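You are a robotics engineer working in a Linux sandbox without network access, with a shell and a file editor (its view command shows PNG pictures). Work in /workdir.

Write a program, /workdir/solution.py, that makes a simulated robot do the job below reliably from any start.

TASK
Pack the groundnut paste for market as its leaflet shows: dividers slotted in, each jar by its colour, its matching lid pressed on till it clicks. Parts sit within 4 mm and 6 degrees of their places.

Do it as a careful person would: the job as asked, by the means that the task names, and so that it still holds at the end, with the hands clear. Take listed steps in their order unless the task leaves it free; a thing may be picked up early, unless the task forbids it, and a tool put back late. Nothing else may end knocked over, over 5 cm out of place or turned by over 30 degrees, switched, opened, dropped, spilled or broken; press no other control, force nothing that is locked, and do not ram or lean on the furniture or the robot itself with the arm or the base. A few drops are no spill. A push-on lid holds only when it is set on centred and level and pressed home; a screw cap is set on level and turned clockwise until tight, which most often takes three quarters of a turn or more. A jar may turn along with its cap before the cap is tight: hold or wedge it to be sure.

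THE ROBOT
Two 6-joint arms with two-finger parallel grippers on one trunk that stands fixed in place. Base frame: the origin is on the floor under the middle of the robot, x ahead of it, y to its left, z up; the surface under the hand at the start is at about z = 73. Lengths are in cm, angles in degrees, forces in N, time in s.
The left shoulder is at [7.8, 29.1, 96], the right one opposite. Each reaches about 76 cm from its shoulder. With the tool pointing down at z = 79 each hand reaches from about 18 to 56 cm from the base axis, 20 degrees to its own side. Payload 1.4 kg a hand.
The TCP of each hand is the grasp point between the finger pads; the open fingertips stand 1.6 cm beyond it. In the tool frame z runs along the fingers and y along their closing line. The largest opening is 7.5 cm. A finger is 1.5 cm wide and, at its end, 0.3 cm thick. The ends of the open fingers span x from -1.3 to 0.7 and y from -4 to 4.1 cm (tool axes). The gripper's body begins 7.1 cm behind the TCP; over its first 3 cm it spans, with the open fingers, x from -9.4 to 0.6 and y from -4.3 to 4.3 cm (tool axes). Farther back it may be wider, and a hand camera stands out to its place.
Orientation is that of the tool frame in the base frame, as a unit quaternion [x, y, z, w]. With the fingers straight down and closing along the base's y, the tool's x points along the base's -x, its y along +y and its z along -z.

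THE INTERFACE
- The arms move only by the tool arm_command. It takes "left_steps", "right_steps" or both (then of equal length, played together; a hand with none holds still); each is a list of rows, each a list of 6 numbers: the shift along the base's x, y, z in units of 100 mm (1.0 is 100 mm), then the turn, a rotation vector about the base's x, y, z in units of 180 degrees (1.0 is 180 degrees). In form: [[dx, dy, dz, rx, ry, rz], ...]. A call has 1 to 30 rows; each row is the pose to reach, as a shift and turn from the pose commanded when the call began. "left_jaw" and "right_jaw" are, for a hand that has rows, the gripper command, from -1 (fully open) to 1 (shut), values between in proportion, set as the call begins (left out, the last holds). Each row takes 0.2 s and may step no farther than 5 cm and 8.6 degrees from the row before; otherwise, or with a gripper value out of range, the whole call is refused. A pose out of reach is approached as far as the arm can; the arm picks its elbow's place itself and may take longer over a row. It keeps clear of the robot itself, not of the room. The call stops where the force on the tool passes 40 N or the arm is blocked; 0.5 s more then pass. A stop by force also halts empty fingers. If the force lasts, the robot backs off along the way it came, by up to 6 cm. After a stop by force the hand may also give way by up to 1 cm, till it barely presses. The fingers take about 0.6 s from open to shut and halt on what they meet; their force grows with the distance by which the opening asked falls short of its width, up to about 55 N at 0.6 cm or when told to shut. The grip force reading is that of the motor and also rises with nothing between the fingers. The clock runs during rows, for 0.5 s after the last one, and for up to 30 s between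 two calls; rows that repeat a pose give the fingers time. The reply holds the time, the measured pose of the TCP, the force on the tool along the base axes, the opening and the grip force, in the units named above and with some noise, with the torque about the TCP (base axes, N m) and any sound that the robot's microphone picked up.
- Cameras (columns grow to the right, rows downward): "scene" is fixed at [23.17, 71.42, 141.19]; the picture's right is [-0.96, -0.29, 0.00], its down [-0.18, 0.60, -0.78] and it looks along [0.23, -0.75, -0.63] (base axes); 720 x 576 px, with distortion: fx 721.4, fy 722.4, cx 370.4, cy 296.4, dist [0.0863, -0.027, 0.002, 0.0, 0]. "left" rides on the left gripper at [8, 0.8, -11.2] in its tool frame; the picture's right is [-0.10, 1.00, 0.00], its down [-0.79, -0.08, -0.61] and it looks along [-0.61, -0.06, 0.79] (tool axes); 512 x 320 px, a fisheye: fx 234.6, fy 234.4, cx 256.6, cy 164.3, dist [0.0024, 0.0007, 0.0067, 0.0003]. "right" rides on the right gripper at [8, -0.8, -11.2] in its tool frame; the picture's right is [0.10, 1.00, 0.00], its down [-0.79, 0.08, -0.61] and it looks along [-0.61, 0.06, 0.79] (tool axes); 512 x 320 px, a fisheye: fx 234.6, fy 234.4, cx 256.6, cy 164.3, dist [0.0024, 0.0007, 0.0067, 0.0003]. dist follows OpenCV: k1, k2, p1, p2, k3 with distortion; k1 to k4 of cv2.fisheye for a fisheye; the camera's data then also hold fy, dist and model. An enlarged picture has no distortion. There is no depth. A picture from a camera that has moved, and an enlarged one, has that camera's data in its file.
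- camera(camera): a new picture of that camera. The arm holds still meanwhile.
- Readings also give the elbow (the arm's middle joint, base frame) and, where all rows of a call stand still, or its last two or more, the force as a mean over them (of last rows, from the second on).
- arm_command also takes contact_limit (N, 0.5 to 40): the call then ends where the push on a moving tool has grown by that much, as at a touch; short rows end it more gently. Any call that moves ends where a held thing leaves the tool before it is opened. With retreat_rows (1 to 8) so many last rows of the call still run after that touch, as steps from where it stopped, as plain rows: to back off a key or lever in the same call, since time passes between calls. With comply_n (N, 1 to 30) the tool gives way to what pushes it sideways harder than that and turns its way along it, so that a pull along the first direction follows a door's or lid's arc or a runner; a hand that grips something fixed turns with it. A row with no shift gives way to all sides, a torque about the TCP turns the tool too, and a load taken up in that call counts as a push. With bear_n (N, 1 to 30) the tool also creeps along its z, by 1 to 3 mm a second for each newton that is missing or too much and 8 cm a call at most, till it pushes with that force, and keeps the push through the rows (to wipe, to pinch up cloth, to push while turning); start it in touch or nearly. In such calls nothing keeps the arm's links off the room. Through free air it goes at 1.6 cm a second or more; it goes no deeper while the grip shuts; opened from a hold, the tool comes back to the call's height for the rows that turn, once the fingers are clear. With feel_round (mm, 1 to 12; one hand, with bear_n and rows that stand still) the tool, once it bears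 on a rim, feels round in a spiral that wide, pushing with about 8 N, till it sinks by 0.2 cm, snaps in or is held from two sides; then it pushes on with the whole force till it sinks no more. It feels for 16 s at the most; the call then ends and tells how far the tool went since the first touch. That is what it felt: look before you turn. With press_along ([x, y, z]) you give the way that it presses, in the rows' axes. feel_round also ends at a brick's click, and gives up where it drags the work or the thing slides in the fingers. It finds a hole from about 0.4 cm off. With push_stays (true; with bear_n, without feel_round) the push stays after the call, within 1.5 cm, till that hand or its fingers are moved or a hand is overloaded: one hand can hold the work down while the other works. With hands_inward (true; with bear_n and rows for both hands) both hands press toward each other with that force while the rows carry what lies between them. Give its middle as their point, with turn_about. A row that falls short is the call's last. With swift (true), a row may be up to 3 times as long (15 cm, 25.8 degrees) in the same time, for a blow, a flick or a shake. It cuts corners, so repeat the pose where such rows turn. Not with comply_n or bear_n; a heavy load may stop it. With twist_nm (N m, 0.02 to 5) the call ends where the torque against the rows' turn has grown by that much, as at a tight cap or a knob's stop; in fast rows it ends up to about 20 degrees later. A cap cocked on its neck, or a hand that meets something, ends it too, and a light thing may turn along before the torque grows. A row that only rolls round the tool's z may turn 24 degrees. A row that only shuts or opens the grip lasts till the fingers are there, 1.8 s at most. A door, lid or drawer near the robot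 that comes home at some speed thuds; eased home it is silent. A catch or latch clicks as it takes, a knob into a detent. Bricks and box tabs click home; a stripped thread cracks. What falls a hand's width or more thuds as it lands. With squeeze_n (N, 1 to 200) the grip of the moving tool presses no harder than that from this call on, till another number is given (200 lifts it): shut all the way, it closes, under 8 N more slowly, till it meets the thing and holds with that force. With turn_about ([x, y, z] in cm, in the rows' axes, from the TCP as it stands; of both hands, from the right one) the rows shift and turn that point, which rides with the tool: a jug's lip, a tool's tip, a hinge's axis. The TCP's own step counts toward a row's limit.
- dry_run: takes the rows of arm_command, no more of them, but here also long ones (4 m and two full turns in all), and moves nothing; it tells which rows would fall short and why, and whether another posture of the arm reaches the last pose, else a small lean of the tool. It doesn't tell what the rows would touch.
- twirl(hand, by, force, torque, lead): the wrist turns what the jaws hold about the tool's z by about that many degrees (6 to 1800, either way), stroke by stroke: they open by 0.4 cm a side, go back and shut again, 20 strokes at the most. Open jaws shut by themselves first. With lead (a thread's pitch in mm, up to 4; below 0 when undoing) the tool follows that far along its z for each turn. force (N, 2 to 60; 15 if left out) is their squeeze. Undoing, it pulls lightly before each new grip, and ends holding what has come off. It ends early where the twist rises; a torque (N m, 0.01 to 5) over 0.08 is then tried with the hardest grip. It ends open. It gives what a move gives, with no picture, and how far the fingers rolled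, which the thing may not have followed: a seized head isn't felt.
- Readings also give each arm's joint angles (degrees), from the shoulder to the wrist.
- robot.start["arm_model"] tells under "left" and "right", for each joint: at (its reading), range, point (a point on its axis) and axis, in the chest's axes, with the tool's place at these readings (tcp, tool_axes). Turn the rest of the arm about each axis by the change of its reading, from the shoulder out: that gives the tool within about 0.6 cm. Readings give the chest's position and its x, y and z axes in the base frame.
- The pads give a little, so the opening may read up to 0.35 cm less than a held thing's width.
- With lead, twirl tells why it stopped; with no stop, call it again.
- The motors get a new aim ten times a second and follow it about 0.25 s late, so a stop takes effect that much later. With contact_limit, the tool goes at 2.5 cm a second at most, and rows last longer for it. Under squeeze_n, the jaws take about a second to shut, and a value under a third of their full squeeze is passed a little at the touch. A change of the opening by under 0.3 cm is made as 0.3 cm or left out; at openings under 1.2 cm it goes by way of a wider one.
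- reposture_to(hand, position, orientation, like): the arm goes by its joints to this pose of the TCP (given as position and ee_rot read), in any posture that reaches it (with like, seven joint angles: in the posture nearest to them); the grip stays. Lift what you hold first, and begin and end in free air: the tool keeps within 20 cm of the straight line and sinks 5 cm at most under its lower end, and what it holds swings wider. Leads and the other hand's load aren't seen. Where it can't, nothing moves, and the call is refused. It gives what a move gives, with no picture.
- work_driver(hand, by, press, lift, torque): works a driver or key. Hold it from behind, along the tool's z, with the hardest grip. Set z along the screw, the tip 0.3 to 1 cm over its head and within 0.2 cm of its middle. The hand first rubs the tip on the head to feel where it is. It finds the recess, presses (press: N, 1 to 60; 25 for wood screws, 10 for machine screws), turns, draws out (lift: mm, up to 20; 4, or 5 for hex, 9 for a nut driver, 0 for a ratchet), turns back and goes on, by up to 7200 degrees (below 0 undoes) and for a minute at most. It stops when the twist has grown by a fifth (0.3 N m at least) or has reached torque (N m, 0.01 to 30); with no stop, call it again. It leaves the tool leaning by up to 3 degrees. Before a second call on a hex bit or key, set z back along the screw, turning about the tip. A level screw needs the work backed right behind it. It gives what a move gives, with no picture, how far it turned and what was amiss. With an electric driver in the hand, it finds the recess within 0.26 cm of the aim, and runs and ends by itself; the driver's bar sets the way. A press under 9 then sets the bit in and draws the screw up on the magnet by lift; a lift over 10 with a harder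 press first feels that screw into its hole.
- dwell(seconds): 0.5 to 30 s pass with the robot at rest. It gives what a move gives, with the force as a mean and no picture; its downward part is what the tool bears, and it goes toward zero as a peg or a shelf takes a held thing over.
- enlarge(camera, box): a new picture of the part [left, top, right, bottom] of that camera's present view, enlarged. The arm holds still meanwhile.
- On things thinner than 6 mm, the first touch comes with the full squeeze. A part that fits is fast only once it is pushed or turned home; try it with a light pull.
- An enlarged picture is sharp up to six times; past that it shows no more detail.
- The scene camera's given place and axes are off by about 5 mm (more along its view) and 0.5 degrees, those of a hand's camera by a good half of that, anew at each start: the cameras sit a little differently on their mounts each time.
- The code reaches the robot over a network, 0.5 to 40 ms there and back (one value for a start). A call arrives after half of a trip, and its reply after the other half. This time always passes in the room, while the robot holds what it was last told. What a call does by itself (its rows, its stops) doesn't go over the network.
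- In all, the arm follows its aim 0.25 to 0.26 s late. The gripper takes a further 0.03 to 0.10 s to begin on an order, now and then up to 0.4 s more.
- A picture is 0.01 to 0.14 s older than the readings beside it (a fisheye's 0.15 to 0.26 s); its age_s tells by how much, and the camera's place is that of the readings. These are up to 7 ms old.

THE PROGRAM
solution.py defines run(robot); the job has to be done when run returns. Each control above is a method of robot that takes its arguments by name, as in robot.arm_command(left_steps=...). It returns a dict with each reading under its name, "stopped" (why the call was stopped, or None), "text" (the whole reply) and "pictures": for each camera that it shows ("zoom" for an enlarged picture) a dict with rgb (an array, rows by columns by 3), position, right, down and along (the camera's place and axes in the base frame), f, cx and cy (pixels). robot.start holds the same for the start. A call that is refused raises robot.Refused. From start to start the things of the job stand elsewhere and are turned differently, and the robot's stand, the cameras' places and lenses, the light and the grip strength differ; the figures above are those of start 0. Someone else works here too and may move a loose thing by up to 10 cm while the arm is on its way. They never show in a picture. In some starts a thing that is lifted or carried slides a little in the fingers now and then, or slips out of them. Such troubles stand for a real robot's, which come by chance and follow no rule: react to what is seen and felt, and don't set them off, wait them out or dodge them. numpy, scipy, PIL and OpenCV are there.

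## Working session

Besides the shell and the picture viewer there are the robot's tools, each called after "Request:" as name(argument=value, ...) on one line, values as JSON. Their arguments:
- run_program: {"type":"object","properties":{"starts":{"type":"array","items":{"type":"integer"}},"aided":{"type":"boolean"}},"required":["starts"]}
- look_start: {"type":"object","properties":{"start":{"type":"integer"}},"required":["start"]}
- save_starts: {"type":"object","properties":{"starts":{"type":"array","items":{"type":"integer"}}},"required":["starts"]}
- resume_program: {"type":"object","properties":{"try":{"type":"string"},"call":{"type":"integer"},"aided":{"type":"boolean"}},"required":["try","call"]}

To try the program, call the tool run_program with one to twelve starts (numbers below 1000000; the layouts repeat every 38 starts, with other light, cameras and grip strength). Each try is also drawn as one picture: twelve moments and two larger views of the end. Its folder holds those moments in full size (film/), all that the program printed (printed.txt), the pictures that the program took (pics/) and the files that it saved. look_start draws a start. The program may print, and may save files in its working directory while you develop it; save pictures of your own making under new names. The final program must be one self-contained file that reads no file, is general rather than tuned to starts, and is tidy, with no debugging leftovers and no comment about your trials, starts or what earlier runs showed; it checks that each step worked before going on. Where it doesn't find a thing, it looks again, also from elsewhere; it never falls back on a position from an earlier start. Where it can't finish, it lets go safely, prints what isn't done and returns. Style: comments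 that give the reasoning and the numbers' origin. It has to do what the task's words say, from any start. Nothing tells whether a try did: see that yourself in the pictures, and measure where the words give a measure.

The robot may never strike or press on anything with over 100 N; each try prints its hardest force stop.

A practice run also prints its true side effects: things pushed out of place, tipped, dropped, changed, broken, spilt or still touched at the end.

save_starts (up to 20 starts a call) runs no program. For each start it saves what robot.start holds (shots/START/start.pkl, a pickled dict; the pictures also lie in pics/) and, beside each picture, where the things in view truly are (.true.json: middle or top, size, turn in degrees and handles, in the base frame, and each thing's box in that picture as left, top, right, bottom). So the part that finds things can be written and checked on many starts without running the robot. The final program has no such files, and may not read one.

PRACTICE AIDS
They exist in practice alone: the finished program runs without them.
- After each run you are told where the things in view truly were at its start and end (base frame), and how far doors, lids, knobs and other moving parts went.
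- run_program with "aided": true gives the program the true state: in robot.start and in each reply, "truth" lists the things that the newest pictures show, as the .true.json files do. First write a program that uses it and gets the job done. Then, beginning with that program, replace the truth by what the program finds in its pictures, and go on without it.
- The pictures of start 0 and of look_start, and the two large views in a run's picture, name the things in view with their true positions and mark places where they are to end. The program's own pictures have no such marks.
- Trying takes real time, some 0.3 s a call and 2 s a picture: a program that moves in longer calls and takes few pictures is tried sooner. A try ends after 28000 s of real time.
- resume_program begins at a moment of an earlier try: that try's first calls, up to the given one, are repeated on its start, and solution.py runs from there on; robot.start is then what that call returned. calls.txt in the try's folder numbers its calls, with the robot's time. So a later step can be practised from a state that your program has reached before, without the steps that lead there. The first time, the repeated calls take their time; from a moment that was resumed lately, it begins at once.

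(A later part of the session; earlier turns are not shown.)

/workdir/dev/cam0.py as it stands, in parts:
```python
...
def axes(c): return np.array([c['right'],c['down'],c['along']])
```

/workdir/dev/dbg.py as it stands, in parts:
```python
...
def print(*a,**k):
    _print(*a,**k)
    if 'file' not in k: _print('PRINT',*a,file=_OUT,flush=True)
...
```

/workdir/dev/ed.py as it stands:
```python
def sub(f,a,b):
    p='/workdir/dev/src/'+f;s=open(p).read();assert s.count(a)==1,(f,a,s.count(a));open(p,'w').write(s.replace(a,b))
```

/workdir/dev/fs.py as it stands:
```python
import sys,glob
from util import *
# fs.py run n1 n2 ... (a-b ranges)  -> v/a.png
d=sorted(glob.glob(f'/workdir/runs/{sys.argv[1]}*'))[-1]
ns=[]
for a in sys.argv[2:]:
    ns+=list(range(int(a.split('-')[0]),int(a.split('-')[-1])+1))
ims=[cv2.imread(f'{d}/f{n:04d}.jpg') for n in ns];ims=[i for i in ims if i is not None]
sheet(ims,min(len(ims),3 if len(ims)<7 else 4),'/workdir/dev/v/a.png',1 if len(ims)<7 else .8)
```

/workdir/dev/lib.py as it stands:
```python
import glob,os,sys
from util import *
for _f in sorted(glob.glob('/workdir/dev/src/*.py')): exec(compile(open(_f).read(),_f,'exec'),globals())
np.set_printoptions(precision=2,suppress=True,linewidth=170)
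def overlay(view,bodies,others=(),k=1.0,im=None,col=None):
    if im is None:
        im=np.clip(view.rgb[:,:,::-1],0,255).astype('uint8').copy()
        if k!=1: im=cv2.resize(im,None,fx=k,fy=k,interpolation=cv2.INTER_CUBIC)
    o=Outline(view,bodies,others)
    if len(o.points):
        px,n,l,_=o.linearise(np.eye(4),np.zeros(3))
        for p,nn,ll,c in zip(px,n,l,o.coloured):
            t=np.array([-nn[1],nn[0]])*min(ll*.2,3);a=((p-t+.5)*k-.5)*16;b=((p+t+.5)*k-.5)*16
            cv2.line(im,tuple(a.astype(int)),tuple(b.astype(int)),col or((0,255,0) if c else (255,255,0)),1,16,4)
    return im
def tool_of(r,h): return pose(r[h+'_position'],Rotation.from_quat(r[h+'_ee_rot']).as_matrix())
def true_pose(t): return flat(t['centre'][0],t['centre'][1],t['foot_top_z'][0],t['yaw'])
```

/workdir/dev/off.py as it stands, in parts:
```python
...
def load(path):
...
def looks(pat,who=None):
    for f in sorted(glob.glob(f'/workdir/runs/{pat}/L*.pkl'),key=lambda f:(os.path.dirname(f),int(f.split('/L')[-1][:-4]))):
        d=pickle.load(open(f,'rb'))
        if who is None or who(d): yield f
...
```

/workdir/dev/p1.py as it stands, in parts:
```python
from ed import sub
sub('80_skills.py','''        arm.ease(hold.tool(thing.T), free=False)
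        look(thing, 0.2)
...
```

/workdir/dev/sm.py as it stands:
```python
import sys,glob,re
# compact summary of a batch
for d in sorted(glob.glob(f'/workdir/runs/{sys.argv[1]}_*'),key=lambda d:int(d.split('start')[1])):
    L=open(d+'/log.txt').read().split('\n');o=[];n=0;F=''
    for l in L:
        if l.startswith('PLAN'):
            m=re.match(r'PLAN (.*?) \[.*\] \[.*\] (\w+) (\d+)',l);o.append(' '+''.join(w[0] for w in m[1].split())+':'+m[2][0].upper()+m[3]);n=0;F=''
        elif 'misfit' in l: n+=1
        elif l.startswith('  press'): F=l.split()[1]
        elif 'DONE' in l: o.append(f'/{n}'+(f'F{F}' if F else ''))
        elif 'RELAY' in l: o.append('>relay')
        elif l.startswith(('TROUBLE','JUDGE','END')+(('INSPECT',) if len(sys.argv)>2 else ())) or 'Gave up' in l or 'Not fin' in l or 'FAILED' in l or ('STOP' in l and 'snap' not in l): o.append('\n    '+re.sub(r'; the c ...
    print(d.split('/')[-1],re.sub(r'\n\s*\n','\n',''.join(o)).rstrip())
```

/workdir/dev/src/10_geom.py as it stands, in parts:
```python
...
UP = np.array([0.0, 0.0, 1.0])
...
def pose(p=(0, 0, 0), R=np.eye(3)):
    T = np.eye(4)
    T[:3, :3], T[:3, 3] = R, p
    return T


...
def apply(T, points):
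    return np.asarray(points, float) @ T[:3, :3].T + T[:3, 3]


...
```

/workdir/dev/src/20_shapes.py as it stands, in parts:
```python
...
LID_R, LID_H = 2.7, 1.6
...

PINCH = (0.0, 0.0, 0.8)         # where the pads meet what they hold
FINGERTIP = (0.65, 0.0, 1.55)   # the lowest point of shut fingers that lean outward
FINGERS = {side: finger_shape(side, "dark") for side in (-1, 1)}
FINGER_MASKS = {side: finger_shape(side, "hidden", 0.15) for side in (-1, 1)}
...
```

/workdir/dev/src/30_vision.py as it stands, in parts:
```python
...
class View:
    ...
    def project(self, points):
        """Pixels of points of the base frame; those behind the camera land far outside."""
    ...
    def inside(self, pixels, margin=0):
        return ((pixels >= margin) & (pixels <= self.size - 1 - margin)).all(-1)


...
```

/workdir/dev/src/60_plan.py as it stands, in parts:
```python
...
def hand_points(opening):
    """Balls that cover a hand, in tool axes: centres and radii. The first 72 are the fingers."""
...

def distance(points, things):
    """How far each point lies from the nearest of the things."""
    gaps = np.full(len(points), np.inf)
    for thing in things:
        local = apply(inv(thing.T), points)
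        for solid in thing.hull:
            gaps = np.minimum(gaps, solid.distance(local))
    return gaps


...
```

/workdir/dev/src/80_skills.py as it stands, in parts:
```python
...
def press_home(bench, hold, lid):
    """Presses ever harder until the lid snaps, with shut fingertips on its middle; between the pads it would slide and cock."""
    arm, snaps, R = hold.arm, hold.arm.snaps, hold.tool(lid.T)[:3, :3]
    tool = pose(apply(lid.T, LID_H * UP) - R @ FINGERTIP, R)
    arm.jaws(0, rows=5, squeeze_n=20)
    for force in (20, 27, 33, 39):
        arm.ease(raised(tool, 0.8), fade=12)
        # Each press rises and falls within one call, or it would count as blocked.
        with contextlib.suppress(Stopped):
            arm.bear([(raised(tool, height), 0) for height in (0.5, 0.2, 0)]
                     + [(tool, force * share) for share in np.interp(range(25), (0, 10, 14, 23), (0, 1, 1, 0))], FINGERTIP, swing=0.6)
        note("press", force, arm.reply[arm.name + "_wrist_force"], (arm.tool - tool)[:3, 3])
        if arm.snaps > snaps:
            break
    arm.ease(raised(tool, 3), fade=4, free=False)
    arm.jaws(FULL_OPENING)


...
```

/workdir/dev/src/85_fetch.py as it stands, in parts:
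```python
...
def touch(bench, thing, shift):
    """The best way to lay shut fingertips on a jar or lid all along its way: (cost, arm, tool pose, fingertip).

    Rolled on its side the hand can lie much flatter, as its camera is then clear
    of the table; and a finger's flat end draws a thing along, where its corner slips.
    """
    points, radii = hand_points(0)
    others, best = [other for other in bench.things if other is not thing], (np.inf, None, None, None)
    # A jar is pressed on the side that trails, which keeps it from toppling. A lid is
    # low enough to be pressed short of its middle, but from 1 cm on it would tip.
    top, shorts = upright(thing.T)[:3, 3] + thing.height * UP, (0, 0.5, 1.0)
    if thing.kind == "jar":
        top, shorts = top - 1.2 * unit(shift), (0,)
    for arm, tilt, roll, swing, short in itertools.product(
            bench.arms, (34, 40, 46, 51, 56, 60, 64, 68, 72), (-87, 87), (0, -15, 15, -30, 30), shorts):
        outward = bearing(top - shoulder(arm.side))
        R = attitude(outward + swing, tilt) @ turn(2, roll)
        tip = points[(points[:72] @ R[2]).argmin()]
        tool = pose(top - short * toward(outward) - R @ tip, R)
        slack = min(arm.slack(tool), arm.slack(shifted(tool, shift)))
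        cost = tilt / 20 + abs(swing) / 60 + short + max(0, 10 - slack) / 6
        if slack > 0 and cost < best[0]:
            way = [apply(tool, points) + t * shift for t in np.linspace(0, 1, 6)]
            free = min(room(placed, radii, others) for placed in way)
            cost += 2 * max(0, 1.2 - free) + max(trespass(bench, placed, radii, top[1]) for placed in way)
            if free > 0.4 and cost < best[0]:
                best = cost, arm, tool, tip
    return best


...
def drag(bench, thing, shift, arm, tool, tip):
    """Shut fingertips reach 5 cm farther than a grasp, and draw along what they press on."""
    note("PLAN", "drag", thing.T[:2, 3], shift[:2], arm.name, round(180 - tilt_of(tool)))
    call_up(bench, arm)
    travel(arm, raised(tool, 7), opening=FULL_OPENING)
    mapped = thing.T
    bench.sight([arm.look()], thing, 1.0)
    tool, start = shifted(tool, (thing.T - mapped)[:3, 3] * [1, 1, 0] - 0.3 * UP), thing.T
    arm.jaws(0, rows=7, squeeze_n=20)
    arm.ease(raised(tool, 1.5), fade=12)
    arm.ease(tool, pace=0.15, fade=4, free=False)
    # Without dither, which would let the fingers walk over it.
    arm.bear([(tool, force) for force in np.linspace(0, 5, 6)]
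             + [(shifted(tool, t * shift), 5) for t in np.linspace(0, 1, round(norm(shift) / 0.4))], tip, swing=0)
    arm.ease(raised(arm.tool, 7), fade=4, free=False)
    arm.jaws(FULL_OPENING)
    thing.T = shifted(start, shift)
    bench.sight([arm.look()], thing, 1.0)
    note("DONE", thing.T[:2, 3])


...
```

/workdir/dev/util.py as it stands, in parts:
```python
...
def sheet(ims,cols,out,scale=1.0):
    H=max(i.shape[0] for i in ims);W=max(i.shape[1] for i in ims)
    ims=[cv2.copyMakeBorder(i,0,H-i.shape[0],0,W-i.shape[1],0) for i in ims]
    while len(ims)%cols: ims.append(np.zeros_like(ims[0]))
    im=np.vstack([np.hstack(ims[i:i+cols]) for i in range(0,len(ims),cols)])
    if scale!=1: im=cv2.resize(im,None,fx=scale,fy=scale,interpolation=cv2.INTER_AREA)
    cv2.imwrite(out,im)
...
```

```bash
cd /workdir/dev; cat > t_ed.py <<'EOF'
from ed import sub
sub('20_shapes.py','''PINCH = (0.0, 0.0, 0.8)         # where the pads meet what they hold
FINGERTIP = (0.65, 0.0, 1.55)   # the lowest point of shut fingers that lean outward
''','''PINCH = (0.0, 0.0, 0.8)     # where the pads meet what they hold
''')
sub('60_plan.py','''def distance(points, things):''','''def fingertip(R):
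    """The lowest point of shut fingers whose axes are R, in those axes."""
    points = hand_points(0)[0][:72]
    heights = points @ R[2]
    return points[heights < heights.min() + 0.01].mean(0)


def distance(points, things):''')
sub('85_fetch.py','tip = points[(points[:72] @ R[2]).argmin()]','tip = fingertip(R)')
sub('80_skills.py','''    tool = pose(apply(lid.T, LID_H * UP) - R @ FINGERTIP, R)''','''    tip = fingertip(R)
    tool = pose(apply(lid.T, LID_H * UP) - R @ tip, R)''')
sub('80_skills.py','FINGERTIP, swing','tip, swing')
EOF
python3 t_ed.py; ./mk.sh dbg.py; cat src/35_search.py
```

```text
# ---------------------------------------------------------------------------
# Searching the whole bench for likely places, which a fit then has to confirm
# ---------------------------------------------------------------------------

GRID = 0.4
# All of the table that an arm can reach, and a little more.
GROUND = np.dstack(np.meshgrid(np.arange(10, 90, GRID), np.arange(-52, 52, GRID), [TABLE], indexing="ij"))


def strip(first, last, y):
    return [(x, y) for x in np.arange(first, last + 0.01, GRID)]


def rings(*radii):
    return [radius * toward(a)[:2] for radius in radii for a in range(0, 360, 15)]


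def signs(thing, *load):
    """What a thing looks like from above: (look, height, spots, the share of them that must look so)."""
    kind, colour = thing.kind, thing.colour
    if kind in ("lid", "capped"):
        return [(colour, thing.height, rings(0.8, 1.6, 2.3), 1.0), ("not " + colour, thing.height, rings(3.3), 0.7)]
    if kind == "jar":
        # Rays to the plane of the label's lower edge cross the label on the near side only.
        return [("grey", JAR_H, rings(0.7, 1.3, 1.8), 1.0), ("not grey", JAR_H, rings(2.7), 1.0),
                (colour, LABEL[0] + 0.3, rings(1.7, 2.4), 0.3)]
    if kind == "crate":
        x, y = CRATE_X - 0.5, CRATE_Y - WALL / 2
        return [("near red", RIM, strip(-x, x, y), 1.0), ("near yellow", RIM, strip(-x, x, -y), 1.0),
                ("not near red", RIM, strip(-x - 4, -x - 2, y) + strip(x + 2, x + 4, y) + strip(-x, x, y - 3), 1.0),
                ("not near yellow", RIM, strip(-x, x, 3 - y) + strip(-x, x, -y - 5), 1.0)]
    if kind == "leaflet":
        edge = [(0, y) for y in np.arange(-LEAFLET_Y, LEAFLET_Y, GRID)]
        beyond = [(0.6, s * (LEAFLET_Y + y)) for s in (-1, 1) for y in (0.8, 1.2, 1.6)]
        return [("paper", 0.3, np.add(edge, (0.6, 0)), 1.0), ("not paper", 0, np.add(edge, (-0.6, 0)), 1.0),
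                ("not paper", 0.3, beyond, 1.0)]
    # A rack shows by the top edges of the dividers in it.
    top, edges, beside = RACK_FLOOR + BOARD_H, [], []
    for divider in load:
        half, y = LENGTH[divider.kind] / 2 - 0.3, (inv(thing.T) @ divider.T)[1, 3]
        edges.append(("near pale", top, strip(-half, half, y), 1.0))
        beside += strip(-half, half, y + 1.4) + strip(-half, half, y - 1.4)
        edges.append(("not pale", top, [(s * (half + x), y) for s in (-1, 1) for x in (1.5, 3.0)], 0.7))
    return edges + [("not pale", top, beside, 0.45)]


class Overview:
    """Lays a view onto level planes and slides the signs of a thing over them."""

    def __init__(self, view):
        self.view = view
        # Colours are judged against the table's, which takes out the light and the camera's cast.
        tone, pixels = features(view.rgb), view.project(GROUND[30:140:3, 40:220:3])
        ground = sample(tone, pixels[view.inside(pixels)])
        ground = ground[ground[:, 1] > 0.1]
        light, red, yellow = np.moveaxis(tone - (np.median(ground, 0) if len(ground) else 0), -1, 0)

        def over(value, low, high):
            return np.clip((value - low) / (high - low), 0, 1).astype(np.float32)

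        # The limits lie halfway between the colours measured on the table and on each stuff.
        grey = over(-red, 0.07, 0.17) * over(-yellow, 0.03, 0.15)
        # In the robot's shadow a board is still a thin line that is lighter than what lies beside it.
        lighter = np.maximum(light, cv2.morphologyEx(light, cv2.MORPH_TOPHAT, np.ones((9, 9))) * 1.2)
        self.looks = {"red": over(red, 0.2, 0.4) * over(-yellow, -0.4, -0.2), "yellow": over(yellow, 0.35, 0.6),
                      "grey": grey, "paper": grey * over(light, 0.3, 0.6),
                      "pale": over(lighter, 0.3, 0.55) * over(yellow, -0.15, -0.05) * over(-yellow, -0.7, -0.5)}

    def layer(self, look, height):
        pixels = self.view.project(GROUND + height * UP)
        words = look.split()
        layer = sample(self.looks[words[-1]], pixels) * self.view.inside(pixels)
        if "near" in words:
            layer = cv2.dilate(layer, np.ones((3, 3)))
        return 1 - layer if "not" in words else layer

    def propose(self, family):
        """The likeliest poses of the first of these things, best first, as (likeness, pose)."""
        kind = family[0].kind
        groups = [(self.layer(look, height), np.array(spots), share) for look, height, spots, share in signs(*family)]
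        yaws = (0,) if kind in ROUND else np.arange(-8, 9, 1) if kind == "leaflet" else np.arange(-180, 180, 4)
        best, best_yaw = np.zeros(GROUND.shape[:2], np.float32), np.zeros(GROUND.shape[:2])
        for yaw in yaws:
            likeness = 1.0
            for layer, spots, share in groups:
                cells = np.rint(spots @ turn(2, yaw)[:2, :2].T / GRID).astype(int)
                reach = abs(cells).max()
                kernel = np.zeros((2 * reach + 1,) * 2, np.float32)
                np.add.at(kernel, tuple((cells + reach).T), 1 / len(cells))
                likeness = likeness * np.minimum(cv2.filter2D(layer, -1, kernel, borderType=cv2.BORDER_CONSTANT) / share, 1)
            best_yaw[likeness > best] = yaw
            best = np.maximum(best, likeness)
        found = []
        while len(found) < 6 and best.max() > 0.25:
            spot = GROUND.reshape(-1, 3)[best.argmax()]
            away = norm(GROUND - spot, axis=-1)
            # The middle of a flat peak.
            peak = GROUND[(away < 1.5) & (best > 0.95 * best.max())].mean(0)
            found.append((best.max(), flat(*peak, best_yaw.flat[best.argmax()])))
            best[away < 3.5] = 0
        return found
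```

Request:
run_program(starts=[6,22,33,26,11,32,25,1], aided=true)

```text
start 6: the program ran to its end; ended at 1816 s after 945 calls; force stops 0; side effects: none; picture: runs/038_start6/film.png
truly, at the start (base frame, cm): market crate middle [39.7, 12.0, 75.3], turned -87.0 degrees; long divider middle [26.0, 10.4, 75.6], turned -80.0 degrees; short divider middle [17.7, 9.0, 75.6], turned -80.0 degrees; short divider middle [21.8, 9.7, 75.6], turned -80.0 degrees; smooth paste jar middle [55.0, 14.1, 76.1], turned 172.0 degrees; smooth paste jar middle [40.6, 35.7, 76.1], turned -85.0 degrees; smooth paste jar middle [26.2, 25.5, 76.1], turned -31.0 degrees; crunchy paste jar middle [54.4, 24.5, 76.1], turned 58.0 degrees; crunchy paste jar middle [40.6, 27.8, 76.1], turned -83.0 degrees; crunchy paste jar middle [26.7, 34.5, 76.1], turned -77.0 degrees; jar lid middle [52.2, -14.8, 73.8], turned -61.0 degrees; jar lid middle [36.3, -3.9, 73.8], turned -91.0 degrees; jar lid middle [32.0, -14.1, 73.8], turned 92.0 degrees; jar lid middle [55.5, -4.7, 73.8], turned -154.0 degrees; jar lid middle [40.1, -11.4, 73.8], turned -6.0 degrees; jar lid middle [26.1, -5.9, 73.8], turned -85.0 degrees
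truly, at the end (base frame, cm): market crate middle [37.7, 12.4, 75.3], turned -89.0 degrees; long divider middle [37.7, 12.4, 75.6], turned -89.0 degrees; short divider middle [37.7, 9.0, 75.6], turned -179.0 degrees; short divider middle [37.6, 15.7, 75.6], turned 1.0 degrees; smooth paste jar middle [34.3, 12.4, 76.9], turned 147.0 degrees; smooth paste jar middle [34.4, 5.7, 76.9], turned -146.0 degrees; smooth paste jar middle [34.2, 18.9, 76.9], turned -57.0 degrees; crunchy paste jar middle [41.2, 5.8, 76.9], turned 36.0 degrees; crunchy paste jar middle [41.0, 12.4, 76.9], turned -124.0 degrees; crunchy paste jar middle [40.7, 19.1, 76.9], turned -111.0 degrees; jar lid middle [34.4, 5.7, 79.6], turned 40.0 degrees; jar lid middle [34.2, 18.9, 79.6], turned -88.0 degrees; jar lid middle [34.3, 12.4, 79.6], turned 130.0 degrees; jar lid middle [41.2, 5.8, 79.6], turned -136.0 degrees; jar lid middle [41.0, 12.4, 79.6], turned 49.0 degrees; jar lid middle [40.7, 19.1, 79.6], turned -65.0 degrees
Trouble: the short divider needs another hold.
Trouble: the left arm was stopped: stopped in row 5 (left hand): the held thing left the tool; the commanded pose is now the measured one.
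Trouble: the yellow lid is not where it was.
The crate is packed.

start 22: the program ran to its end; ended at 852 s after 443 calls; force stops 0; side effects: none; picture: runs/038_start22/film.png
truly, at the start (base frame, cm): market crate middle [41.5, -3.5, 75.3], turned -90.0 degrees; long divider middle [26.8, -3.1, 75.6], turned -95.0 degrees; short divider middle [18.4, -2.5, 75.6], turned -95.0 degrees; short divider middle [22.6, -2.8, 75.6], turned -95.0 degrees; smooth paste jar middle [52.3, 13.4, 76.1], turned 12.0 degrees; smooth paste jar middle [41.8, 21.0, 76.1], turned -92.0 degrees; smooth paste jar middle [28.4, 14.3, 76.1], turned -180.0 degrees; crunchy paste jar middle [54.8, 21.4, 76.1], turned -102.0 degrees; crunchy paste jar middle [41.4, 13.6, 76.1], turned -94.0 degrees; crunchy paste jar middle [20.6, 10.8, 76.1], turned -115.0 degrees; jar lid middle [52.7, -26.1, 73.8], turned -122.0 degrees; jar lid middle [42.9, -20.0, 73.8], turned -25.0 degrees; jar lid middle [20.9, -29.0, 73.8], turned 84.0 degrees; jar lid middle [55.8, -5.1, 73.8], turned 108.0 degrees; jar lid middle [35.8, -30.4, 73.8], turned 48.0 degrees; jar lid middle [25.3, -19.3, 73.8], turned -10.0 degrees
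truly, at the end (base frame, cm): market crate middle [40.0, -4.0, 75.3], turned -92.0 degrees; long divider middle [39.9, -4.0, 75.6], turned -92.0 degrees; short divider middle [39.8, -7.4, 75.6], turned 178.0 degrees; short divider middle [40.1, -0.6, 75.6], turned 178.0 degrees; smooth paste jar middle [52.3, 13.4, 76.1], turned 12.0 degrees; smooth paste jar middle [41.8, 21.0, 76.1], turned -92.0 degrees; smooth paste jar middle [28.4, 14.3, 76.1], turned -180.0 degrees; crunchy paste jar middle [43.4, 2.5, 76.9], turned -148.0 degrees; crunchy paste jar middle [43.2, -4.1, 76.9], turned -92.0 degrees; crunchy paste jar middle [20.6, 10.8, 76.1], turned -115.0 degrees; jar lid middle [52.7, -26.1, 73.8], turned -122.0 degrees; jar lid middle [42.9, -20.0, 73.8], turned -25.0 degrees; jar lid middle [20.9, -29.0, 73.8], turned 84.0 degrees; jar lid middle [55.8, -5.1, 73.8], turned 108.0 degrees; jar lid middle [35.8, -30.4, 73.8], turned 48.0 degrees; jar lid middle [25.3, -19.3, 73.8], turned -10.0 degrees
Trouble: the red jar is not where it was.
Trouble: the red jar is not where it was.
Trouble: the red jar is not where it was.
Trouble: the red jar is not where it was.
Trouble: the red jar is not where it was.
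Trouble: the red jar is not where it was.
Trouble: the red jar is not where it was.
Trouble: the red jar is not where it was.
Gave up on the step of the red jars. Not done: red jars, yellow jars, red lids, yellow lids

start 33: the program ran to its end; ended at 1939 s after 955 calls; force stops 0; side effects: none; picture: runs/038_start33/film.png
truly, at the start (base frame, cm): market crate middle [60.3, 6.0, 75.3], turned -85.0 degrees; long divider middle [46.5, 5.1, 75.6], turned -79.0 degrees; short divider middle [38.2, 3.6, 75.6], turned -79.0 degrees; short divider middle [42.4, 4.4, 75.6], turned -79.0 degrees; smooth paste jar middle [68.6, 23.4, 76.1], turned 94.0 degrees; smooth paste jar middle [54.5, 31.9, 76.1], turned -85.0 degrees; smooth paste jar middle [43.4, 20.5, 76.1], turned 12.0 degrees; crunchy paste jar middle [63.3, 32.3, 76.1], turned -60.0 degrees; crunchy paste jar middle [54.8, 23.0, 76.1], turned -73.0 degrees; crunchy paste jar middle [35.5, 31.0, 76.1], turned -46.0 degrees; jar lid middle [77.1, -16.5, 73.8], turned -49.0 degrees; jar lid middle [54.3, -10.3, 73.8], turned 6.0 degrees; jar lid middle [36.1, -14.7, 73.8], turned -167.0 degrees; jar lid middle [67.9, -11.6, 73.8], turned -4.0 degrees; jar lid middle [56.0, -20.8, 73.8], turned 149.0 degrees; jar lid middle [45.8, -13.4, 73.8], turned -20.0 degrees
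truly, at the end (base frame, cm): market crate middle [55.0, 9.0, 75.3], turned -75.0 degrees; long divider middle [55.1, 9.0, 75.6], turned -75.0 degrees; short divider middle [55.9, 5.8, 75.6], turned 15.0 degrees; short divider middle [54.3, 12.3, 75.6], turned 15.0 degrees; smooth paste jar middle [53.5, 1.6, 76.9], turned 68.0 degrees; smooth paste jar middle [50.2, 14.5, 76.9], turned -120.0 degrees; smooth paste jar middle [51.8, 8.1, 76.9], turned -7.0 degrees; crunchy paste jar middle [59.9, 3.4, 76.9], turned -90.0 degrees; crunchy paste jar middle [56.5, 16.2, 76.9], turned -60.0 degrees; crunchy paste jar middle [58.1, 9.8, 76.9], turned -72.0 degrees; jar lid middle [50.2, 14.5, 79.6], turned 10.0 degrees; jar lid middle [53.5, 1.6, 79.6], turned 7.0 degrees; jar lid middle [51.9, 8.1, 79.7], turned -137.0 degrees; jar lid middle [59.9, 3.4, 79.6], turned 9.0 degrees; jar lid middle [56.5, 16.2, 79.6], turned -151.0 degrees; jar lid middle [58.1, 9.8, 79.6], turned -13.0 degrees
The crate is packed.

start 26: the program ran to its end; ended at 326 s after 127 calls; force stops 0; side effects: none; picture: runs/038_start26/film.png
truly, at the start (base frame, cm): market crate middle [61.5, 6.5, 75.3], turned -90.0 degrees; long divider middle [48.4, 5.7, 75.6], turned -97.0 degrees; short divider middle [40.1, 6.7, 75.6], turned -97.0 degrees; short divider middle [44.3, 6.2, 75.6], turned -97.0 degrees; smooth paste jar middle [75.5, 12.2, 76.1], turned -71.0 degrees; smooth paste jar middle [56.9, 29.6, 76.1], turned -80.0 degrees; smooth paste jar middle [41.1, 23.3, 76.1], turned 37.0 degrees; crunchy paste jar middle [70.9, 28.3, 76.1], turned 150.0 degrees; crunchy paste jar middle [60.4, 22.0, 76.1], turned 92.0 degrees; crunchy paste jar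 middle [40.4, 33.3, 76.1], turned 86.0 degrees; jar lid middle [70.6, -20.4, 73.8], turned -146.0 degrees; jar lid middle [63.0, -11.6, 73.8], turned -10.0 degrees; jar lid middle [45.0, -24.3, 73.8], turned 77.0 degrees; jar lid middle [75.0, -2.7, 73.8], turned 90.0 degrees; jar lid middle [56.7, -24.2, 73.8], turned 68.0 degrees; jar lid middle [50.5, -10.0, 73.8], turned -50.0 degrees
truly, at the end (base frame, cm): market crate middle [57.6, 5.8, 75.3], turned -98.0 degrees; long divider middle [48.4, 5.7, 75.6], turned -97.0 degrees; short divider middle [40.0, 6.7, 75.6], turned -97.0 degrees; short divider middle [44.2, 6.2, 75.6], turned -97.0 degrees; smooth paste jar middle [75.5, 12.2, 76.1], turned -71.0 degrees; smooth paste jar middle [56.9, 29.6, 76.1], turned -80.0 degrees; smooth paste jar middle [41.1, 23.3, 76.1], turned 37.0 degrees; crunchy paste jar middle [70.9, 28.3, 76.1], turned 150.0 degrees; crunchy paste jar middle [60.4, 22.0, 76.1], turned 92.0 degrees; crunchy paste jar middle [40.4, 33.3, 76.1], turned 86.0 degrees; jar lid middle [70.6, -20.4, 73.8], turned -146.0 degrees; jar lid middle [63.0, -11.6, 73.8], turned -10.0 degrees; jar lid middle [45.0, -24.3, 73.8], turned 77.0 degrees; jar lid middle [75.0, -2.7, 73.8], turned 90.0 degrees; jar lid middle [56.7, -24.2, 73.8], turned 68.0 degrees; jar lid middle [50.5, -10.0, 73.8], turned -50.0 degrees
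Trouble: the long divider needs another hold.
Trouble: a long divider is out of reach.
Trouble: a long divider is out of reach.
Trouble: a long divider is out of reach.
Trouble: a long divider is out of reach.
Trouble: a long divider is out of reach.
Trouble: a long divider is out of reach.
Trouble: a long divider is out of reach.
Gave up on the step of the long dividers. Not done: long dividers, short dividers, red jars, yellow jars, red lids, yellow lids

start 11: the program ran to its end; ended at 1950 s after 986 calls; force stops 0; side effects: none; picture: runs/038_start11/film.png
truly, at the start (base frame, cm): market crate middle [50.4, 2.1, 75.3], turned 1.0 degrees; long divider middle [31.3, 14.6, 75.6], turned -84.0 degrees; short divider middle [23.0, 13.7, 75.6], turned -84.0 degrees; short divider middle [27.2, 14.1, 75.6], turned -84.0 degrees; smooth paste jar middle [60.6, 15.8, 76.1], turned 70.0 degrees; smooth paste jar middle [43.8, 31.1, 76.1], turned -75.0 degrees; smooth paste jar middle [39.8, 18.7, 76.1], turned 27.0 degrees; crunchy paste jar middle [63.2, 28.1, 76.1], turned 171.0 degrees; crunchy paste jar middle [54.4, 26.1, 76.1], turned 110.0 degrees; crunchy paste jar middle [33.0, 29.8, 76.1], turned 63.0 degrees; jar lid middle [59.9, -23.6, 73.8], turned 120.0 degrees; jar lid middle [34.7, -0.8, 73.8], turned -2.0 degrees; jar lid middle [26.5, -16.1, 73.8], turned 31.0 degrees; jar lid middle [54.2, -12.2, 73.8], turned 54.0 degrees; jar lid middle [38.2, -22.1, 73.8], turned -128.0 degrees; jar lid middle [22.8, -0.7, 73.8], turned -4.0 degrees
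truly, at the end (base frame, cm): market crate middle [48.2, 3.7, 75.3], turned -3.0 degrees; long divider middle [48.2, 3.7, 75.6], turned 177.0 degrees; short divider middle [44.8, 3.9, 75.6], turned -93.0 degrees; short divider middle [51.5, 3.5, 75.6], turned -93.0 degrees; smooth paste jar middle [54.6, 0.1, 76.9], turned 31.0 degrees; smooth paste jar middle [48.1, 0.4, 76.9], turned -130.0 degrees; smooth paste jar middle [41.4, 0.8, 76.9], turned -1.0 degrees; crunchy paste jar middle [55.0, 6.7, 76.9], turned 121.0 degrees; crunchy paste jar middle [41.7, 7.4, 76.9], turned 56.0 degrees; crunchy paste jar middle [48.3, 6.9, 76.9], turned 12.0 degrees; jar lid middle [48.1, 0.4, 79.6], turned 151.0 degrees; jar lid middle [41.4, 0.8, 79.6], turned 34.0 degrees; jar lid middle [54.6, 0.1, 79.6], turned 65.0 degrees; jar lid middle [48.3, 6.9, 79.6], turned 75.0 degrees; jar lid middle [41.7, 7.4, 79.6], turned -82.0 degrees; jar lid middle [55.0, 6.7, 79.6], turned 43.0 degrees
The crate is packed.

start 32: the program ran to its end; ended at 1537 s after 773 calls; force stops 0; side effects: none; picture: runs/038_start32/film.png
truly, at the start (base frame, cm): market crate middle [46.2, -10.0, 75.3], turned -88.0 degrees; long divider middle [30.0, -15.5, 75.6], turned -95.0 degrees; short divider middle [21.6, -14.7, 75.6], turned -95.0 degrees; short divider middle [25.8, -15.1, 75.6], turned -95.0 degrees; smooth paste jar middle [59.5, 5.6, 76.1], turned 116.0 degrees; smooth paste jar middle [42.9, 16.6, 76.1], turned -85.0 degrees; smooth paste jar middle [40.8, 6.2, 76.1], turned -35.0 degrees; crunchy paste jar middle [55.0, 16.2, 76.1], turned 0.0 degrees; crunchy paste jar middle [51.1, 6.0, 76.1], turned -8.0 degrees; crunchy paste jar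 middle [28.3, 7.5, 76.1], turned 157.0 degrees; jar lid middle [54.8, -39.9, 73.8], turned -72.0 degrees; jar lid middle [46.5, -25.3, 73.8], turned 1.0 degrees; jar lid middle [37.3, -37.2, 73.8], turned 136.0 degrees; jar lid middle [59.4, -23.7, 73.8], turned 34.0 degrees; jar lid middle [45.6, -37.0, 73.8], turned -94.0 degrees; jar lid middle [36.6, -25.5, 73.8], turned 0.0 degrees
truly, at the end (base frame, cm): market crate middle [44.0, -10.8, 75.3], turned -91.0 degrees; long divider middle [44.0, -10.8, 75.6], turned -91.0 degrees; short divider middle [44.1, -7.5, 75.6], turned 179.0 degrees; short divider middle [43.9, -14.2, 75.6], turned 179.0 degrees; smooth paste jar middle [40.7, -10.8, 76.9], turned 89.0 degrees; smooth paste jar middle [40.7, -4.2, 76.9], turned -134.0 degrees; smooth paste jar middle [40.4, -17.4, 76.9], turned -35.0 degrees; crunchy paste jar middle [47.2, -4.2, 76.9], turned -47.0 degrees; crunchy paste jar middle [47.1, -17.6, 76.9], turned -6.0 degrees; crunchy paste jar middle [47.1, -11.0, 76.9], turned 136.0 degrees; jar lid middle [40.7, -4.2, 79.6], turned -46.0 degrees; jar lid middle [40.7, -10.8, 79.6], turned -87.0 degrees; jar lid middle [40.4, -17.4, 79.6], turned 149.0 degrees; jar lid middle [47.1, -11.0, 79.6], turned 52.0 degrees; jar lid middle [47.1, -17.6, 79.6], turned -55.0 degrees; jar lid middle [47.2, -4.2, 79.6], turned -17.0 degrees
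The crate is packed.

start 25: the program ran to its end; ended at 2002 s after 996 calls; force stops 0; side effects: none; picture: runs/038_start25/film.png
truly, at the start (base frame, cm): market crate middle [58.7, -4.7, 75.3], turned -171.0 degrees; long divider middle [40.2, -3.1, 75.6], turned -82.0 degrees; short divider middle [31.9, -4.2, 75.6], turned -82.0 degrees; short divider middle [36.1, -3.6, 75.6], turned -82.0 degrees; smooth paste jar middle [69.5, 9.6, 76.1], turned -110.0 degrees; smooth paste jar middle [58.4, 22.9, 76.1], turned -174.0 degrees; smooth paste jar middle [37.5, 12.1, 76.1], turned -89.0 degrees; crunchy paste jar middle [70.0, 19.5, 76.1], turned 23.0 degrees; crunchy paste jar middle [47.4, 10.9, 76.1], turned -111.0 degrees; crunchy paste jar middle [57.8, 13.8, 76.1], turned -76.0 degrees; jar lid middle [63.7, -31.6, 73.8], turned 39.0 degrees; jar lid middle [57.0, -20.2, 73.8], turned 18.0 degrees; jar lid middle [35.6, -33.9, 73.8], turned 28.0 degrees; jar lid middle [66.7, -19.9, 73.8], turned 165.0 degrees; jar lid middle [49.0, -31.2, 73.8], turned 143.0 degrees; jar lid middle [40.9, -18.3, 73.8], turned -175.0 degrees
truly, at the end (base frame, cm): market crate middle [51.4, 0.5, 75.3], turned -156.0 degrees; long divider middle [51.3, 0.5, 75.6], turned -156.0 degrees; short divider middle [54.4, 1.9, 75.6], turned -66.0 degrees; short divider middle [48.3, -0.8, 75.6], turned -67.0 degrees; smooth paste jar middle [50.1, 3.4, 76.9], turned -118.0 degrees; smooth paste jar middle [44.0, 0.7, 76.9], turned 176.0 degrees; smooth paste jar middle [56.2, 6.2, 76.9], turned -77.0 degrees; crunchy paste jar middle [58.7, 0.1, 76.9], turned 9.0 degrees; crunchy paste jar middle [46.7, -5.1, 76.9], turned -105.0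 degrees; crunchy paste jar middle [52.6, -2.5, 76.9], turned -86.0 degrees; jar lid middle [56.2, 6.2, 79.6], turned 93.0 degrees; jar lid middle [50.1, 3.4, 79.7], turned 46.0 degrees; jar lid middle [44.0, 0.7, 79.6], turned 35.0 degrees; jar lid middle [58.7, 0.1, 79.6], turned -176.0 degrees; jar lid middle [52.6, -2.5, 79.6], turned 174.0 degrees; jar lid middle [46.7, -5.1, 79.6], turned 167.0 degrees
Trouble: the red jar needs another hold.
The crate is packed.

start 1: the program ran to its end; ended at 1667 s after 844 calls; force stops 0; side effects: none; picture: runs/038_start1/film.png
truly, at the start (base frame, cm): market crate middle [51.5, -8.5, 75.3], turned -90.0 degrees; long divider middle [38.1, -6.8, 75.6], turned -104.0 degrees; short divider middle [29.9, -4.8, 75.6], turned -104.0 degrees; short divider middle [34.0, -5.8, 75.6], turned -104.0 degrees; smooth paste jar middle [56.3, 7.3, 76.1], turned -15.0 degrees; smooth paste jar middle [47.0, 16.6, 76.1], turned -83.0 degrees; smooth paste jar middle [36.6, 7.9, 76.1], turned 12.0 degrees; crunchy paste jar middle [65.2, 14.3, 76.1], turned -107.0 degrees; crunchy paste jar middle [46.9, 9.1, 76.1], turned 95.0 degrees; crunchy paste jar middle [38.3, 17.9, 76.1], turned -64.0 degrees; jar lid middle [68.7, -39.6, 73.8], turned 142.0 degrees; jar lid middle [48.1, -24.1, 73.8], turned 166.0 degrees; jar lid middle [32.3, -34.4, 73.8], turned 100.0 degrees; jar lid middle [60.2, -25.8, 73.8], turned 70.0 degrees; jar lid middle [56.2, -36.2, 73.8], turned 14.0 degrees; jar lid middle [36.0, -22.2, 73.8], turned 1.0 degrees
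truly, at the end (base frame, cm): market crate middle [47.4, -8.7, 75.3], turned -95.0 degrees; long divider middle [47.4, -8.7, 75.6], turned -95.0 degrees; short divider middle [47.7, -5.3, 75.6], turned 175.0 degrees; short divider middle [47.1, -12.0, 75.6], turned 176.0 degrees; smooth paste jar middle [44.0, -8.4, 76.9], turned -38.0 degrees; smooth paste jar middle [44.5, -1.8, 76.9], turned -139.0 degrees; smooth paste jar middle [43.5, -15.0, 76.9], turned 2.0 degrees; crunchy paste jar middle [51.2, -2.4, 76.9], turned -145.0 degrees; crunchy paste jar middle [50.1, -15.4, 76.9], turned 92.0 degrees; crunchy paste jar middle [50.7, -9.0, 76.9], turned -110.0 degrees; jar lid middle [44.5, -1.8, 79.6], turned 180.0 degrees; jar lid middle [44.0, -8.4, 79.6], turned -93.0 degrees; jar lid middle [43.5, -15.0, 79.6], turned 132.0 degrees; jar lid middle [51.2, -2.4, 79.6], turned 99.0 degrees; jar lid middle [50.7, -9.0, 79.6], turned 37.0 degrees; jar lid middle [50.1, -15.4, 79.6], turned 27.0 degrees
The crate is packed.
```

```bash
cd /workdir/dev; python3 sm.py 038 | cut -c1-330; grep -n "^map" ../runs/038_start22/log.txt; grep -n -B6 -m2 TROUBLE ../runs/038_start22/log.txt | cut -c1-200
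```

```text
038_start1  ld:R12/5 sd:R12/8 sd:R12/6 rj:L37/5 rj:R26/5 rj:R32/5 yj:L19/5 yj:L26/5 yj:R19/5 rl:R19/4F20 rl:R12/4F20 rl:R12/4F27 yl:R41>relay yl:L19/5F20 yl:R12/4F20 yl:R12/4F20 f:R19/2 f:R12/4 f:R12/5 f:R12/2 f:R12/4
    JUDGE 15  l0/-0 s1/-0 s0/-0 j1/0 j2/0 j0/0 j1/0 j2/0 j0/0 l2/-0 l1/-0 l0/-0 l1/-0 l0/-0 l2/-0
    END calls 844 clock 1667.4 real 1625 cpu 200
038_start6  sr:L12/0 ld:L12/5 sd:R26
    TROUBLE the short divider needs another hold <genexpr> 2224 advance 2191 take 1594 grip 1561 call 102
    sd:R32/6 sd:L12/12 rj:L12/5 rj:L12
    SOUND/STOP  stopped in row 5 left hand: the held thing left the tool 484.6 call 252
    TROUBLE the left arm was stopped: stopped in row 5 left hand: the held thing left the tool travel 1297 glide 891 _p 2310 play 862 call 252
    rj:L12/5 rj:L19/6 yj:L19/5 yj:L12/5 yj:L19/5 rl:R19/5F27 rl:L26/4F20 rl:L12/5F20 yl:R12
    TROUBLE the yellow lid is not where it was advance 2192 deliver 2148 cap 1850 sight 1069 call 655
    yl:L12/5F27 yl:L12/4F20 yl:L26/5 f:L12/2 f:L12/5 f:L12/4 f:L12/3 f:R19/2
    JUDGE 15  l0/-0 s1/-0 s0/-0 j1/0 j1/0 j1/0 j1/0 j1/0 j2/0 l1/-0 l1/-0 l1/-0 l1/-0 l1/-0 l2/-0
    END calls 945 clock 1816.0 real 1790 cpu 219
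21:map crate(42,-4) leaflet(61,-1) rack(23,-3) long divider(27,-3) short divider(23,-3) short divider(19,-3) red jar(42,13) red jar(20,11) red jar(55,21) yellow jar(28,14) yellow jar(43,21) yellow jar(53,13) red lid(35,-31) red lid(55,-6) red lid(25,-20) yellow lid(43,-21) yellow lid(21,-29) yellow lid(53,-25)
164-  DONE red jar [-0.01  0.01  0.05 -0.01  0.01  0.05] 507.2
165-PLAN red jar [20.8  10.69] [6.6 3.3] right 12 0.0 0 1.3 call 258
166-    [101] red jar score 0.30 n 67 z 3.3 [ 0.07  0.04  0.    6.45  3.15 -0.14]
167-    [102] yellow jar score 0.60 n 79 z 1.5 [0.01 0.07 0.   1.15 0.07 0.12]
168-    [103] red jar score 0.26 n 58 z 1.6 [-0.09 -0.03  0.    0.99 -0.48 -0.23]
169-PRINT Trouble: the red jar is not where it was.
170:TROUBLE the red jar is not where it was [('take', 1594), ('grip', 1565), ('look', 1548), ('sight', 1069)] call 267
171-  places red jar 1.0x1(21,11)
172-PLAN red jar [21.03 10.61] [6.6 3.3] right 12 0.0 0 1.3 call 283
173-    [104] red jar score 0.37 n 71 z 4.1 [-0.02  0.02  0.    7.2   3.32 -1.1 ]
174-    [105] yellow jar score 0.57 n 108 z 0.2 [-0.02  0.01  0.   -0.1  -0.02  0.05]
175-    [106] red jar score 0.26 n 37 z 2.7 [ 0.07  0.08  0.    0.73 -0.21 -0.21]
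176-PRINT Trouble: the red jar is not where it was.
177:TROUBLE the red jar is not where it was [('take', 1594), ('grip', 1565), ('look', 1548), ('sight', 1069)] call 291Traceback (most recent call last):
  File "/workdir/dev/sm.py", line 7, in <module>
    m=re.match(r'PLAN (.*?) \[.*\] \[.*\] (\w+) (\d+)',l);o.append(' '+''.join(w[0] for w in m[1].split())+':'+m[2][0].upper()+m[3]);n=0;F=''
                                                                                             ~^^^
TypeError: 'NoneType' object is not subscriptable
```

```bash
cd /workdir/dev; python3 - <<'EOF'
s=open('sm.py').read()
s=s.replace("o.append(' '+''.join(w[0] for w in m[1].split())+':'+m[2][0].upper()+m[3])","o.append(' '+''.join(w[0] for w in m[1].split())+':'+m[2][0].upper()+m[3] if m else ' '+l[5:40])")
s=s.replace("\\[.*\\] \\[.*\\] (\\w+) (\\d+)","\\[.*\\] \\[.*\\] (\\w+) (-?\\d+)")
open('sm.py','w').write(s)
EOF
python3 sm.py 038 | cut -c1-330 | sed -n '14,$p' | grep -v "red jar is not\|out of reach"; python3 fs.py 038_start22 101 103 104 106
```

```text
038_start11  sr:R12/0 ld:R12/5 sd:L26/8 sd:R12/10 rj:L26/9 rj:L19/5 rj:L19/5 yj:L26/5 yj:L19/5 yj:L12/5 rl:R-3>relay rl:L19/6F20 rl:R26/5F20 rl:R19/9F20 yl:L26/11F20 yl:R19/6F27 yl:R12/5F27 f:L12/5 f:R26/4 f:R19/2 f:L12/3
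    JUDGE 15  l0/-0 s1/-0 s0/-0 j0/0 j1/0 j1/0 j1/0 j1/0 j1/0 l1/-0 l1/-0 l0/-0 l1/-0 l1/-0 l1/-0
    END calls 986 clock 1950.2 real 1857 cpu 219
038_start22  sr:R12/0 ld:L12/8 sd:R12/6 sd:R12/6 rj:L19/5 rj:L19/5 rj:R12
    rj:R12
    rj:R12
    rj:R12
    rj:R12
    rj:R12
    rj:R12
    rj:R12
    PRINT Gave up on the step of the red jars. Not done: red jars yellow jars red lids yellow lids
    JUDGE 5  l1/-0 s1/-0 s1/-0 j1/0 j1/0
    END calls 443 clock 852.2 real 850 cpu 127
038_start25  sc:R19/0 ld:R26/7 sd:L32/18 sd:L19/11 rj:L41/8 rj:L26
    TROUBLE the red jar needs another hold <genexpr> 2224 advance 2191 take 1594 grip 1561 call 291
    rj:L32/5 rj:L26/5 yj:L45>relay yj:L26/6 yj:L19/5 yj:L19/5 rl:R37/4F20 rl:R26/4F20 rl:R12/4F20 yl:R32>relay yl:L26/6F20 yl:R26/5F20 yl:R19/4F20 f:L37/2 f:L26/4 f:L19/3 f:R19/2 f:L19/3
    JUDGE 15  l1/-0 s1/-0 s1/-0 j1/0 j1/0 j1/0 j1/0 j1/0 j1/0 l1/-0 l1/1 l1/-0 l1/-0 l1/-0 l1/-0
    END calls 996 clock 2001.7 real 1941 cpu 275
038_start26  sc:L26/0 sc:R26/0 ld:R41
    TROUBLE the long divider needs another hold <genexpr> 2224 advance 2191 take 1594 grip 1561 call 102
    sc:R26/0
    PRINT Gave up on the step of the long dividers. Not done: long dividers short dividers red jars yellow jars red lids yellow lids
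    JUDGE 0
    END calls 127 clock 326.0 real 447 cpu 146
038_start32  sr:L19/0 ld:R12/7 sd:R12/6 sd:R12/8 rj:R26/5 rj:L26/5 rj:R19/5 yj:R19/5 yj:L19/5 yj:L32/5 rl:R19/5F20 rl:R19/4F20 rl:R12/4F27 yl:R12/4F20 yl:R12/4F20 yl:R19/4F27 f:R19/1 f:R12/3 f:R19/3
    JUDGE 15  l0/-0 s0/-0 s1/-0 j1/0 j1/0 j2/0 j2/0 j2/0 j2/0 l1/-0 l1/-0 l2/-0 l2/-0 l2/-0 l2/-0
    END calls 773 clock 1537.3 real 1530 cpu 187
038_start33  sc:L19/0 ld:L19/15 sd:L26/6 sd:L19/6 d:R51/0 rj:L37/5 rj:L26/5 rj:L19/5 yj:L37/6 yj:L19/5 yj:L19/5 rl:R41/9F20 rl:L26/4F20 rl:R12>relay rl:L19/4F20 yl:R32/4F20 yl:L19/4F27 yl:R45>relay yl:L12/4F20 f:L37/2 f:L19/3 f:L19/5 f:L12/2
    JUDGE 15  l1/-0 s0/-0 s2/-0 j2/0 j1/0 j0/0 j1/0 j0/0 j1/0 l1/-0 l2/-0 l1/1 l1/-0 l0/-0 l1/-0
    END calls 955 clock 1939.5 real 1809 cpu 228
```

View /workdir/dev/v/a.png

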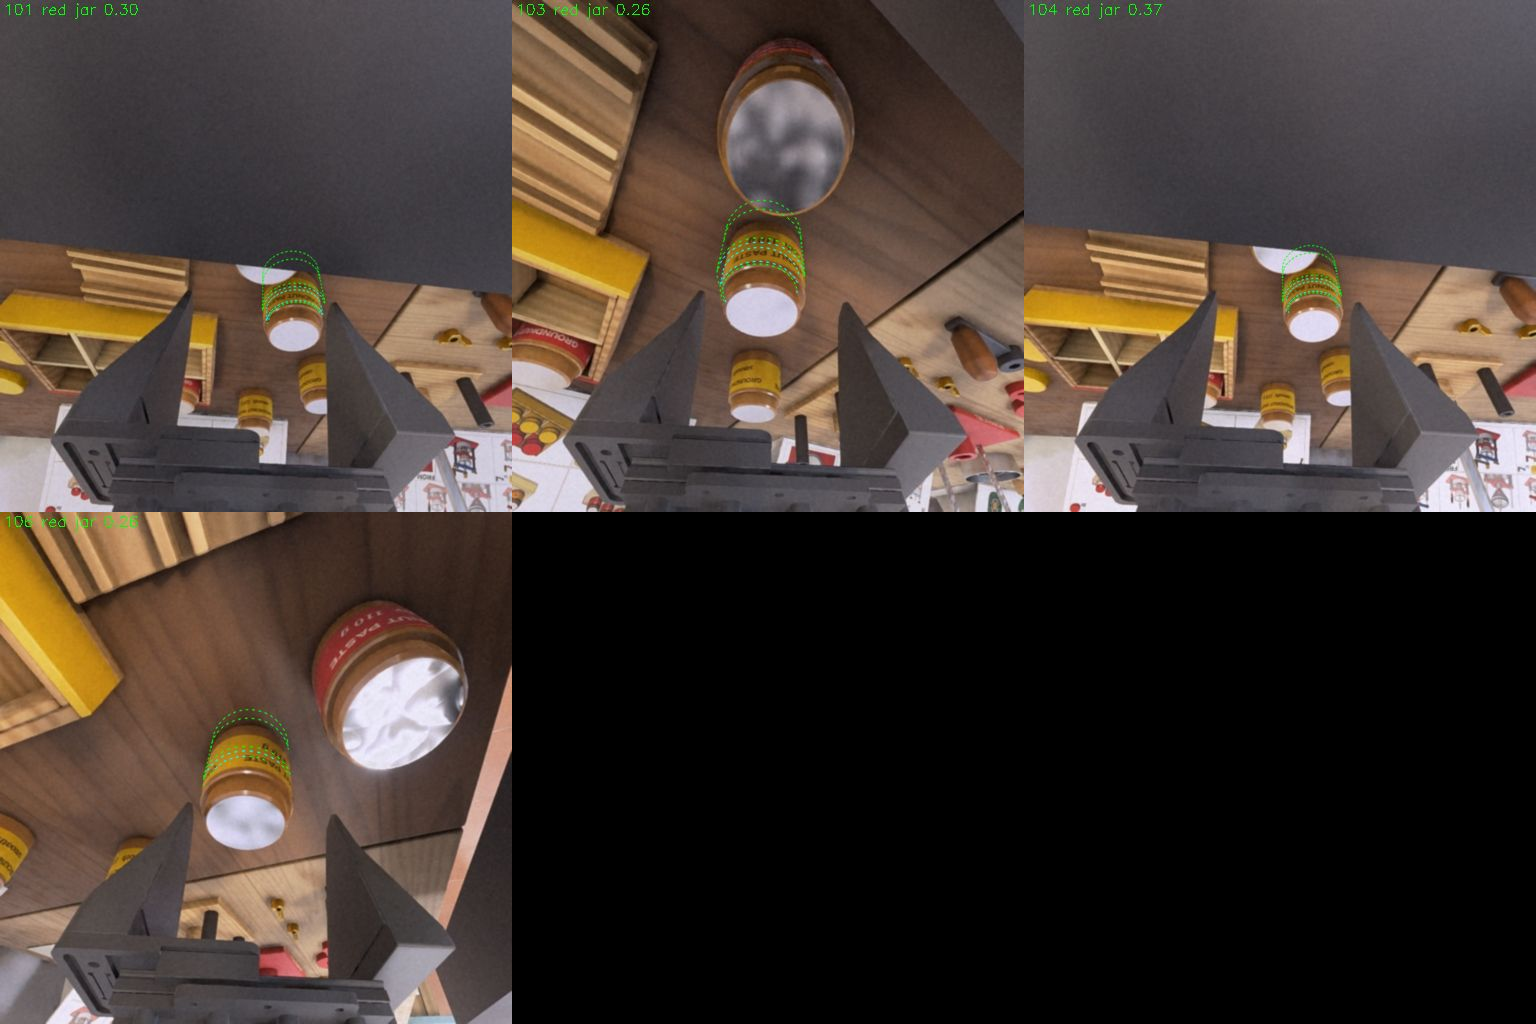

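```bash
cd /workdir/dev; cat > t1.py <<'EOF'
from off import *
ims=[]
for f in looks('038_start22',lambda d:d['N'] in (100,102,103) or d['n']<100 and d['who'][0]=='look'):
    b,a,v,d=load(f);im=np.clip(v.rgb[:,:,::-1],0,255).astype('uint8').copy();print(d['n'],d['N'],v.T[:3,3])
    for (x,z),c in zip(((16.7,84.7),(15.7,83.7),(16.7,73),(15.7,73)),((0,255,0),(0,0,255),(255,255,0),(255,0,255))):
        P=np.array([(x,y,z) for y in np.arange(-45,45,.3)]);px=v.project(P);px=px[v.inside(px)]
        for p in px: cv2.circle(im,tuple(p.astype(int)),1,c,-1)
    ims.append(im)
sheet(ims[-6:],3,'v/a.png')
EOF
python3 t1.py
```

```text
50 12 [ 27.25 -14.19  92.82]
53 13 [ 27.07 -14.12  89.21]
56 14 [ 27.03 -14.27  86.15]
67 16 [32.93  8.48 93.73]
70 17 [32.82  8.13 89.68]
73 18 [32.87  6.85 87.31]
77 19 [32.69  6.62 87.07]
85 21 [42.65  6.29 95.96]
88 23 [42.88  6.01 93.2 ]
91 25 [42.65  6.2  91.19]
94 27 [42.86  5.93 91.69]
97 29 [42.85  5.96 90.25]
263 100 [10.32  9.33 94.59]
267 102 [18.13  8.56 90.76]
287 103 [10.65  9.61 95.19]
```

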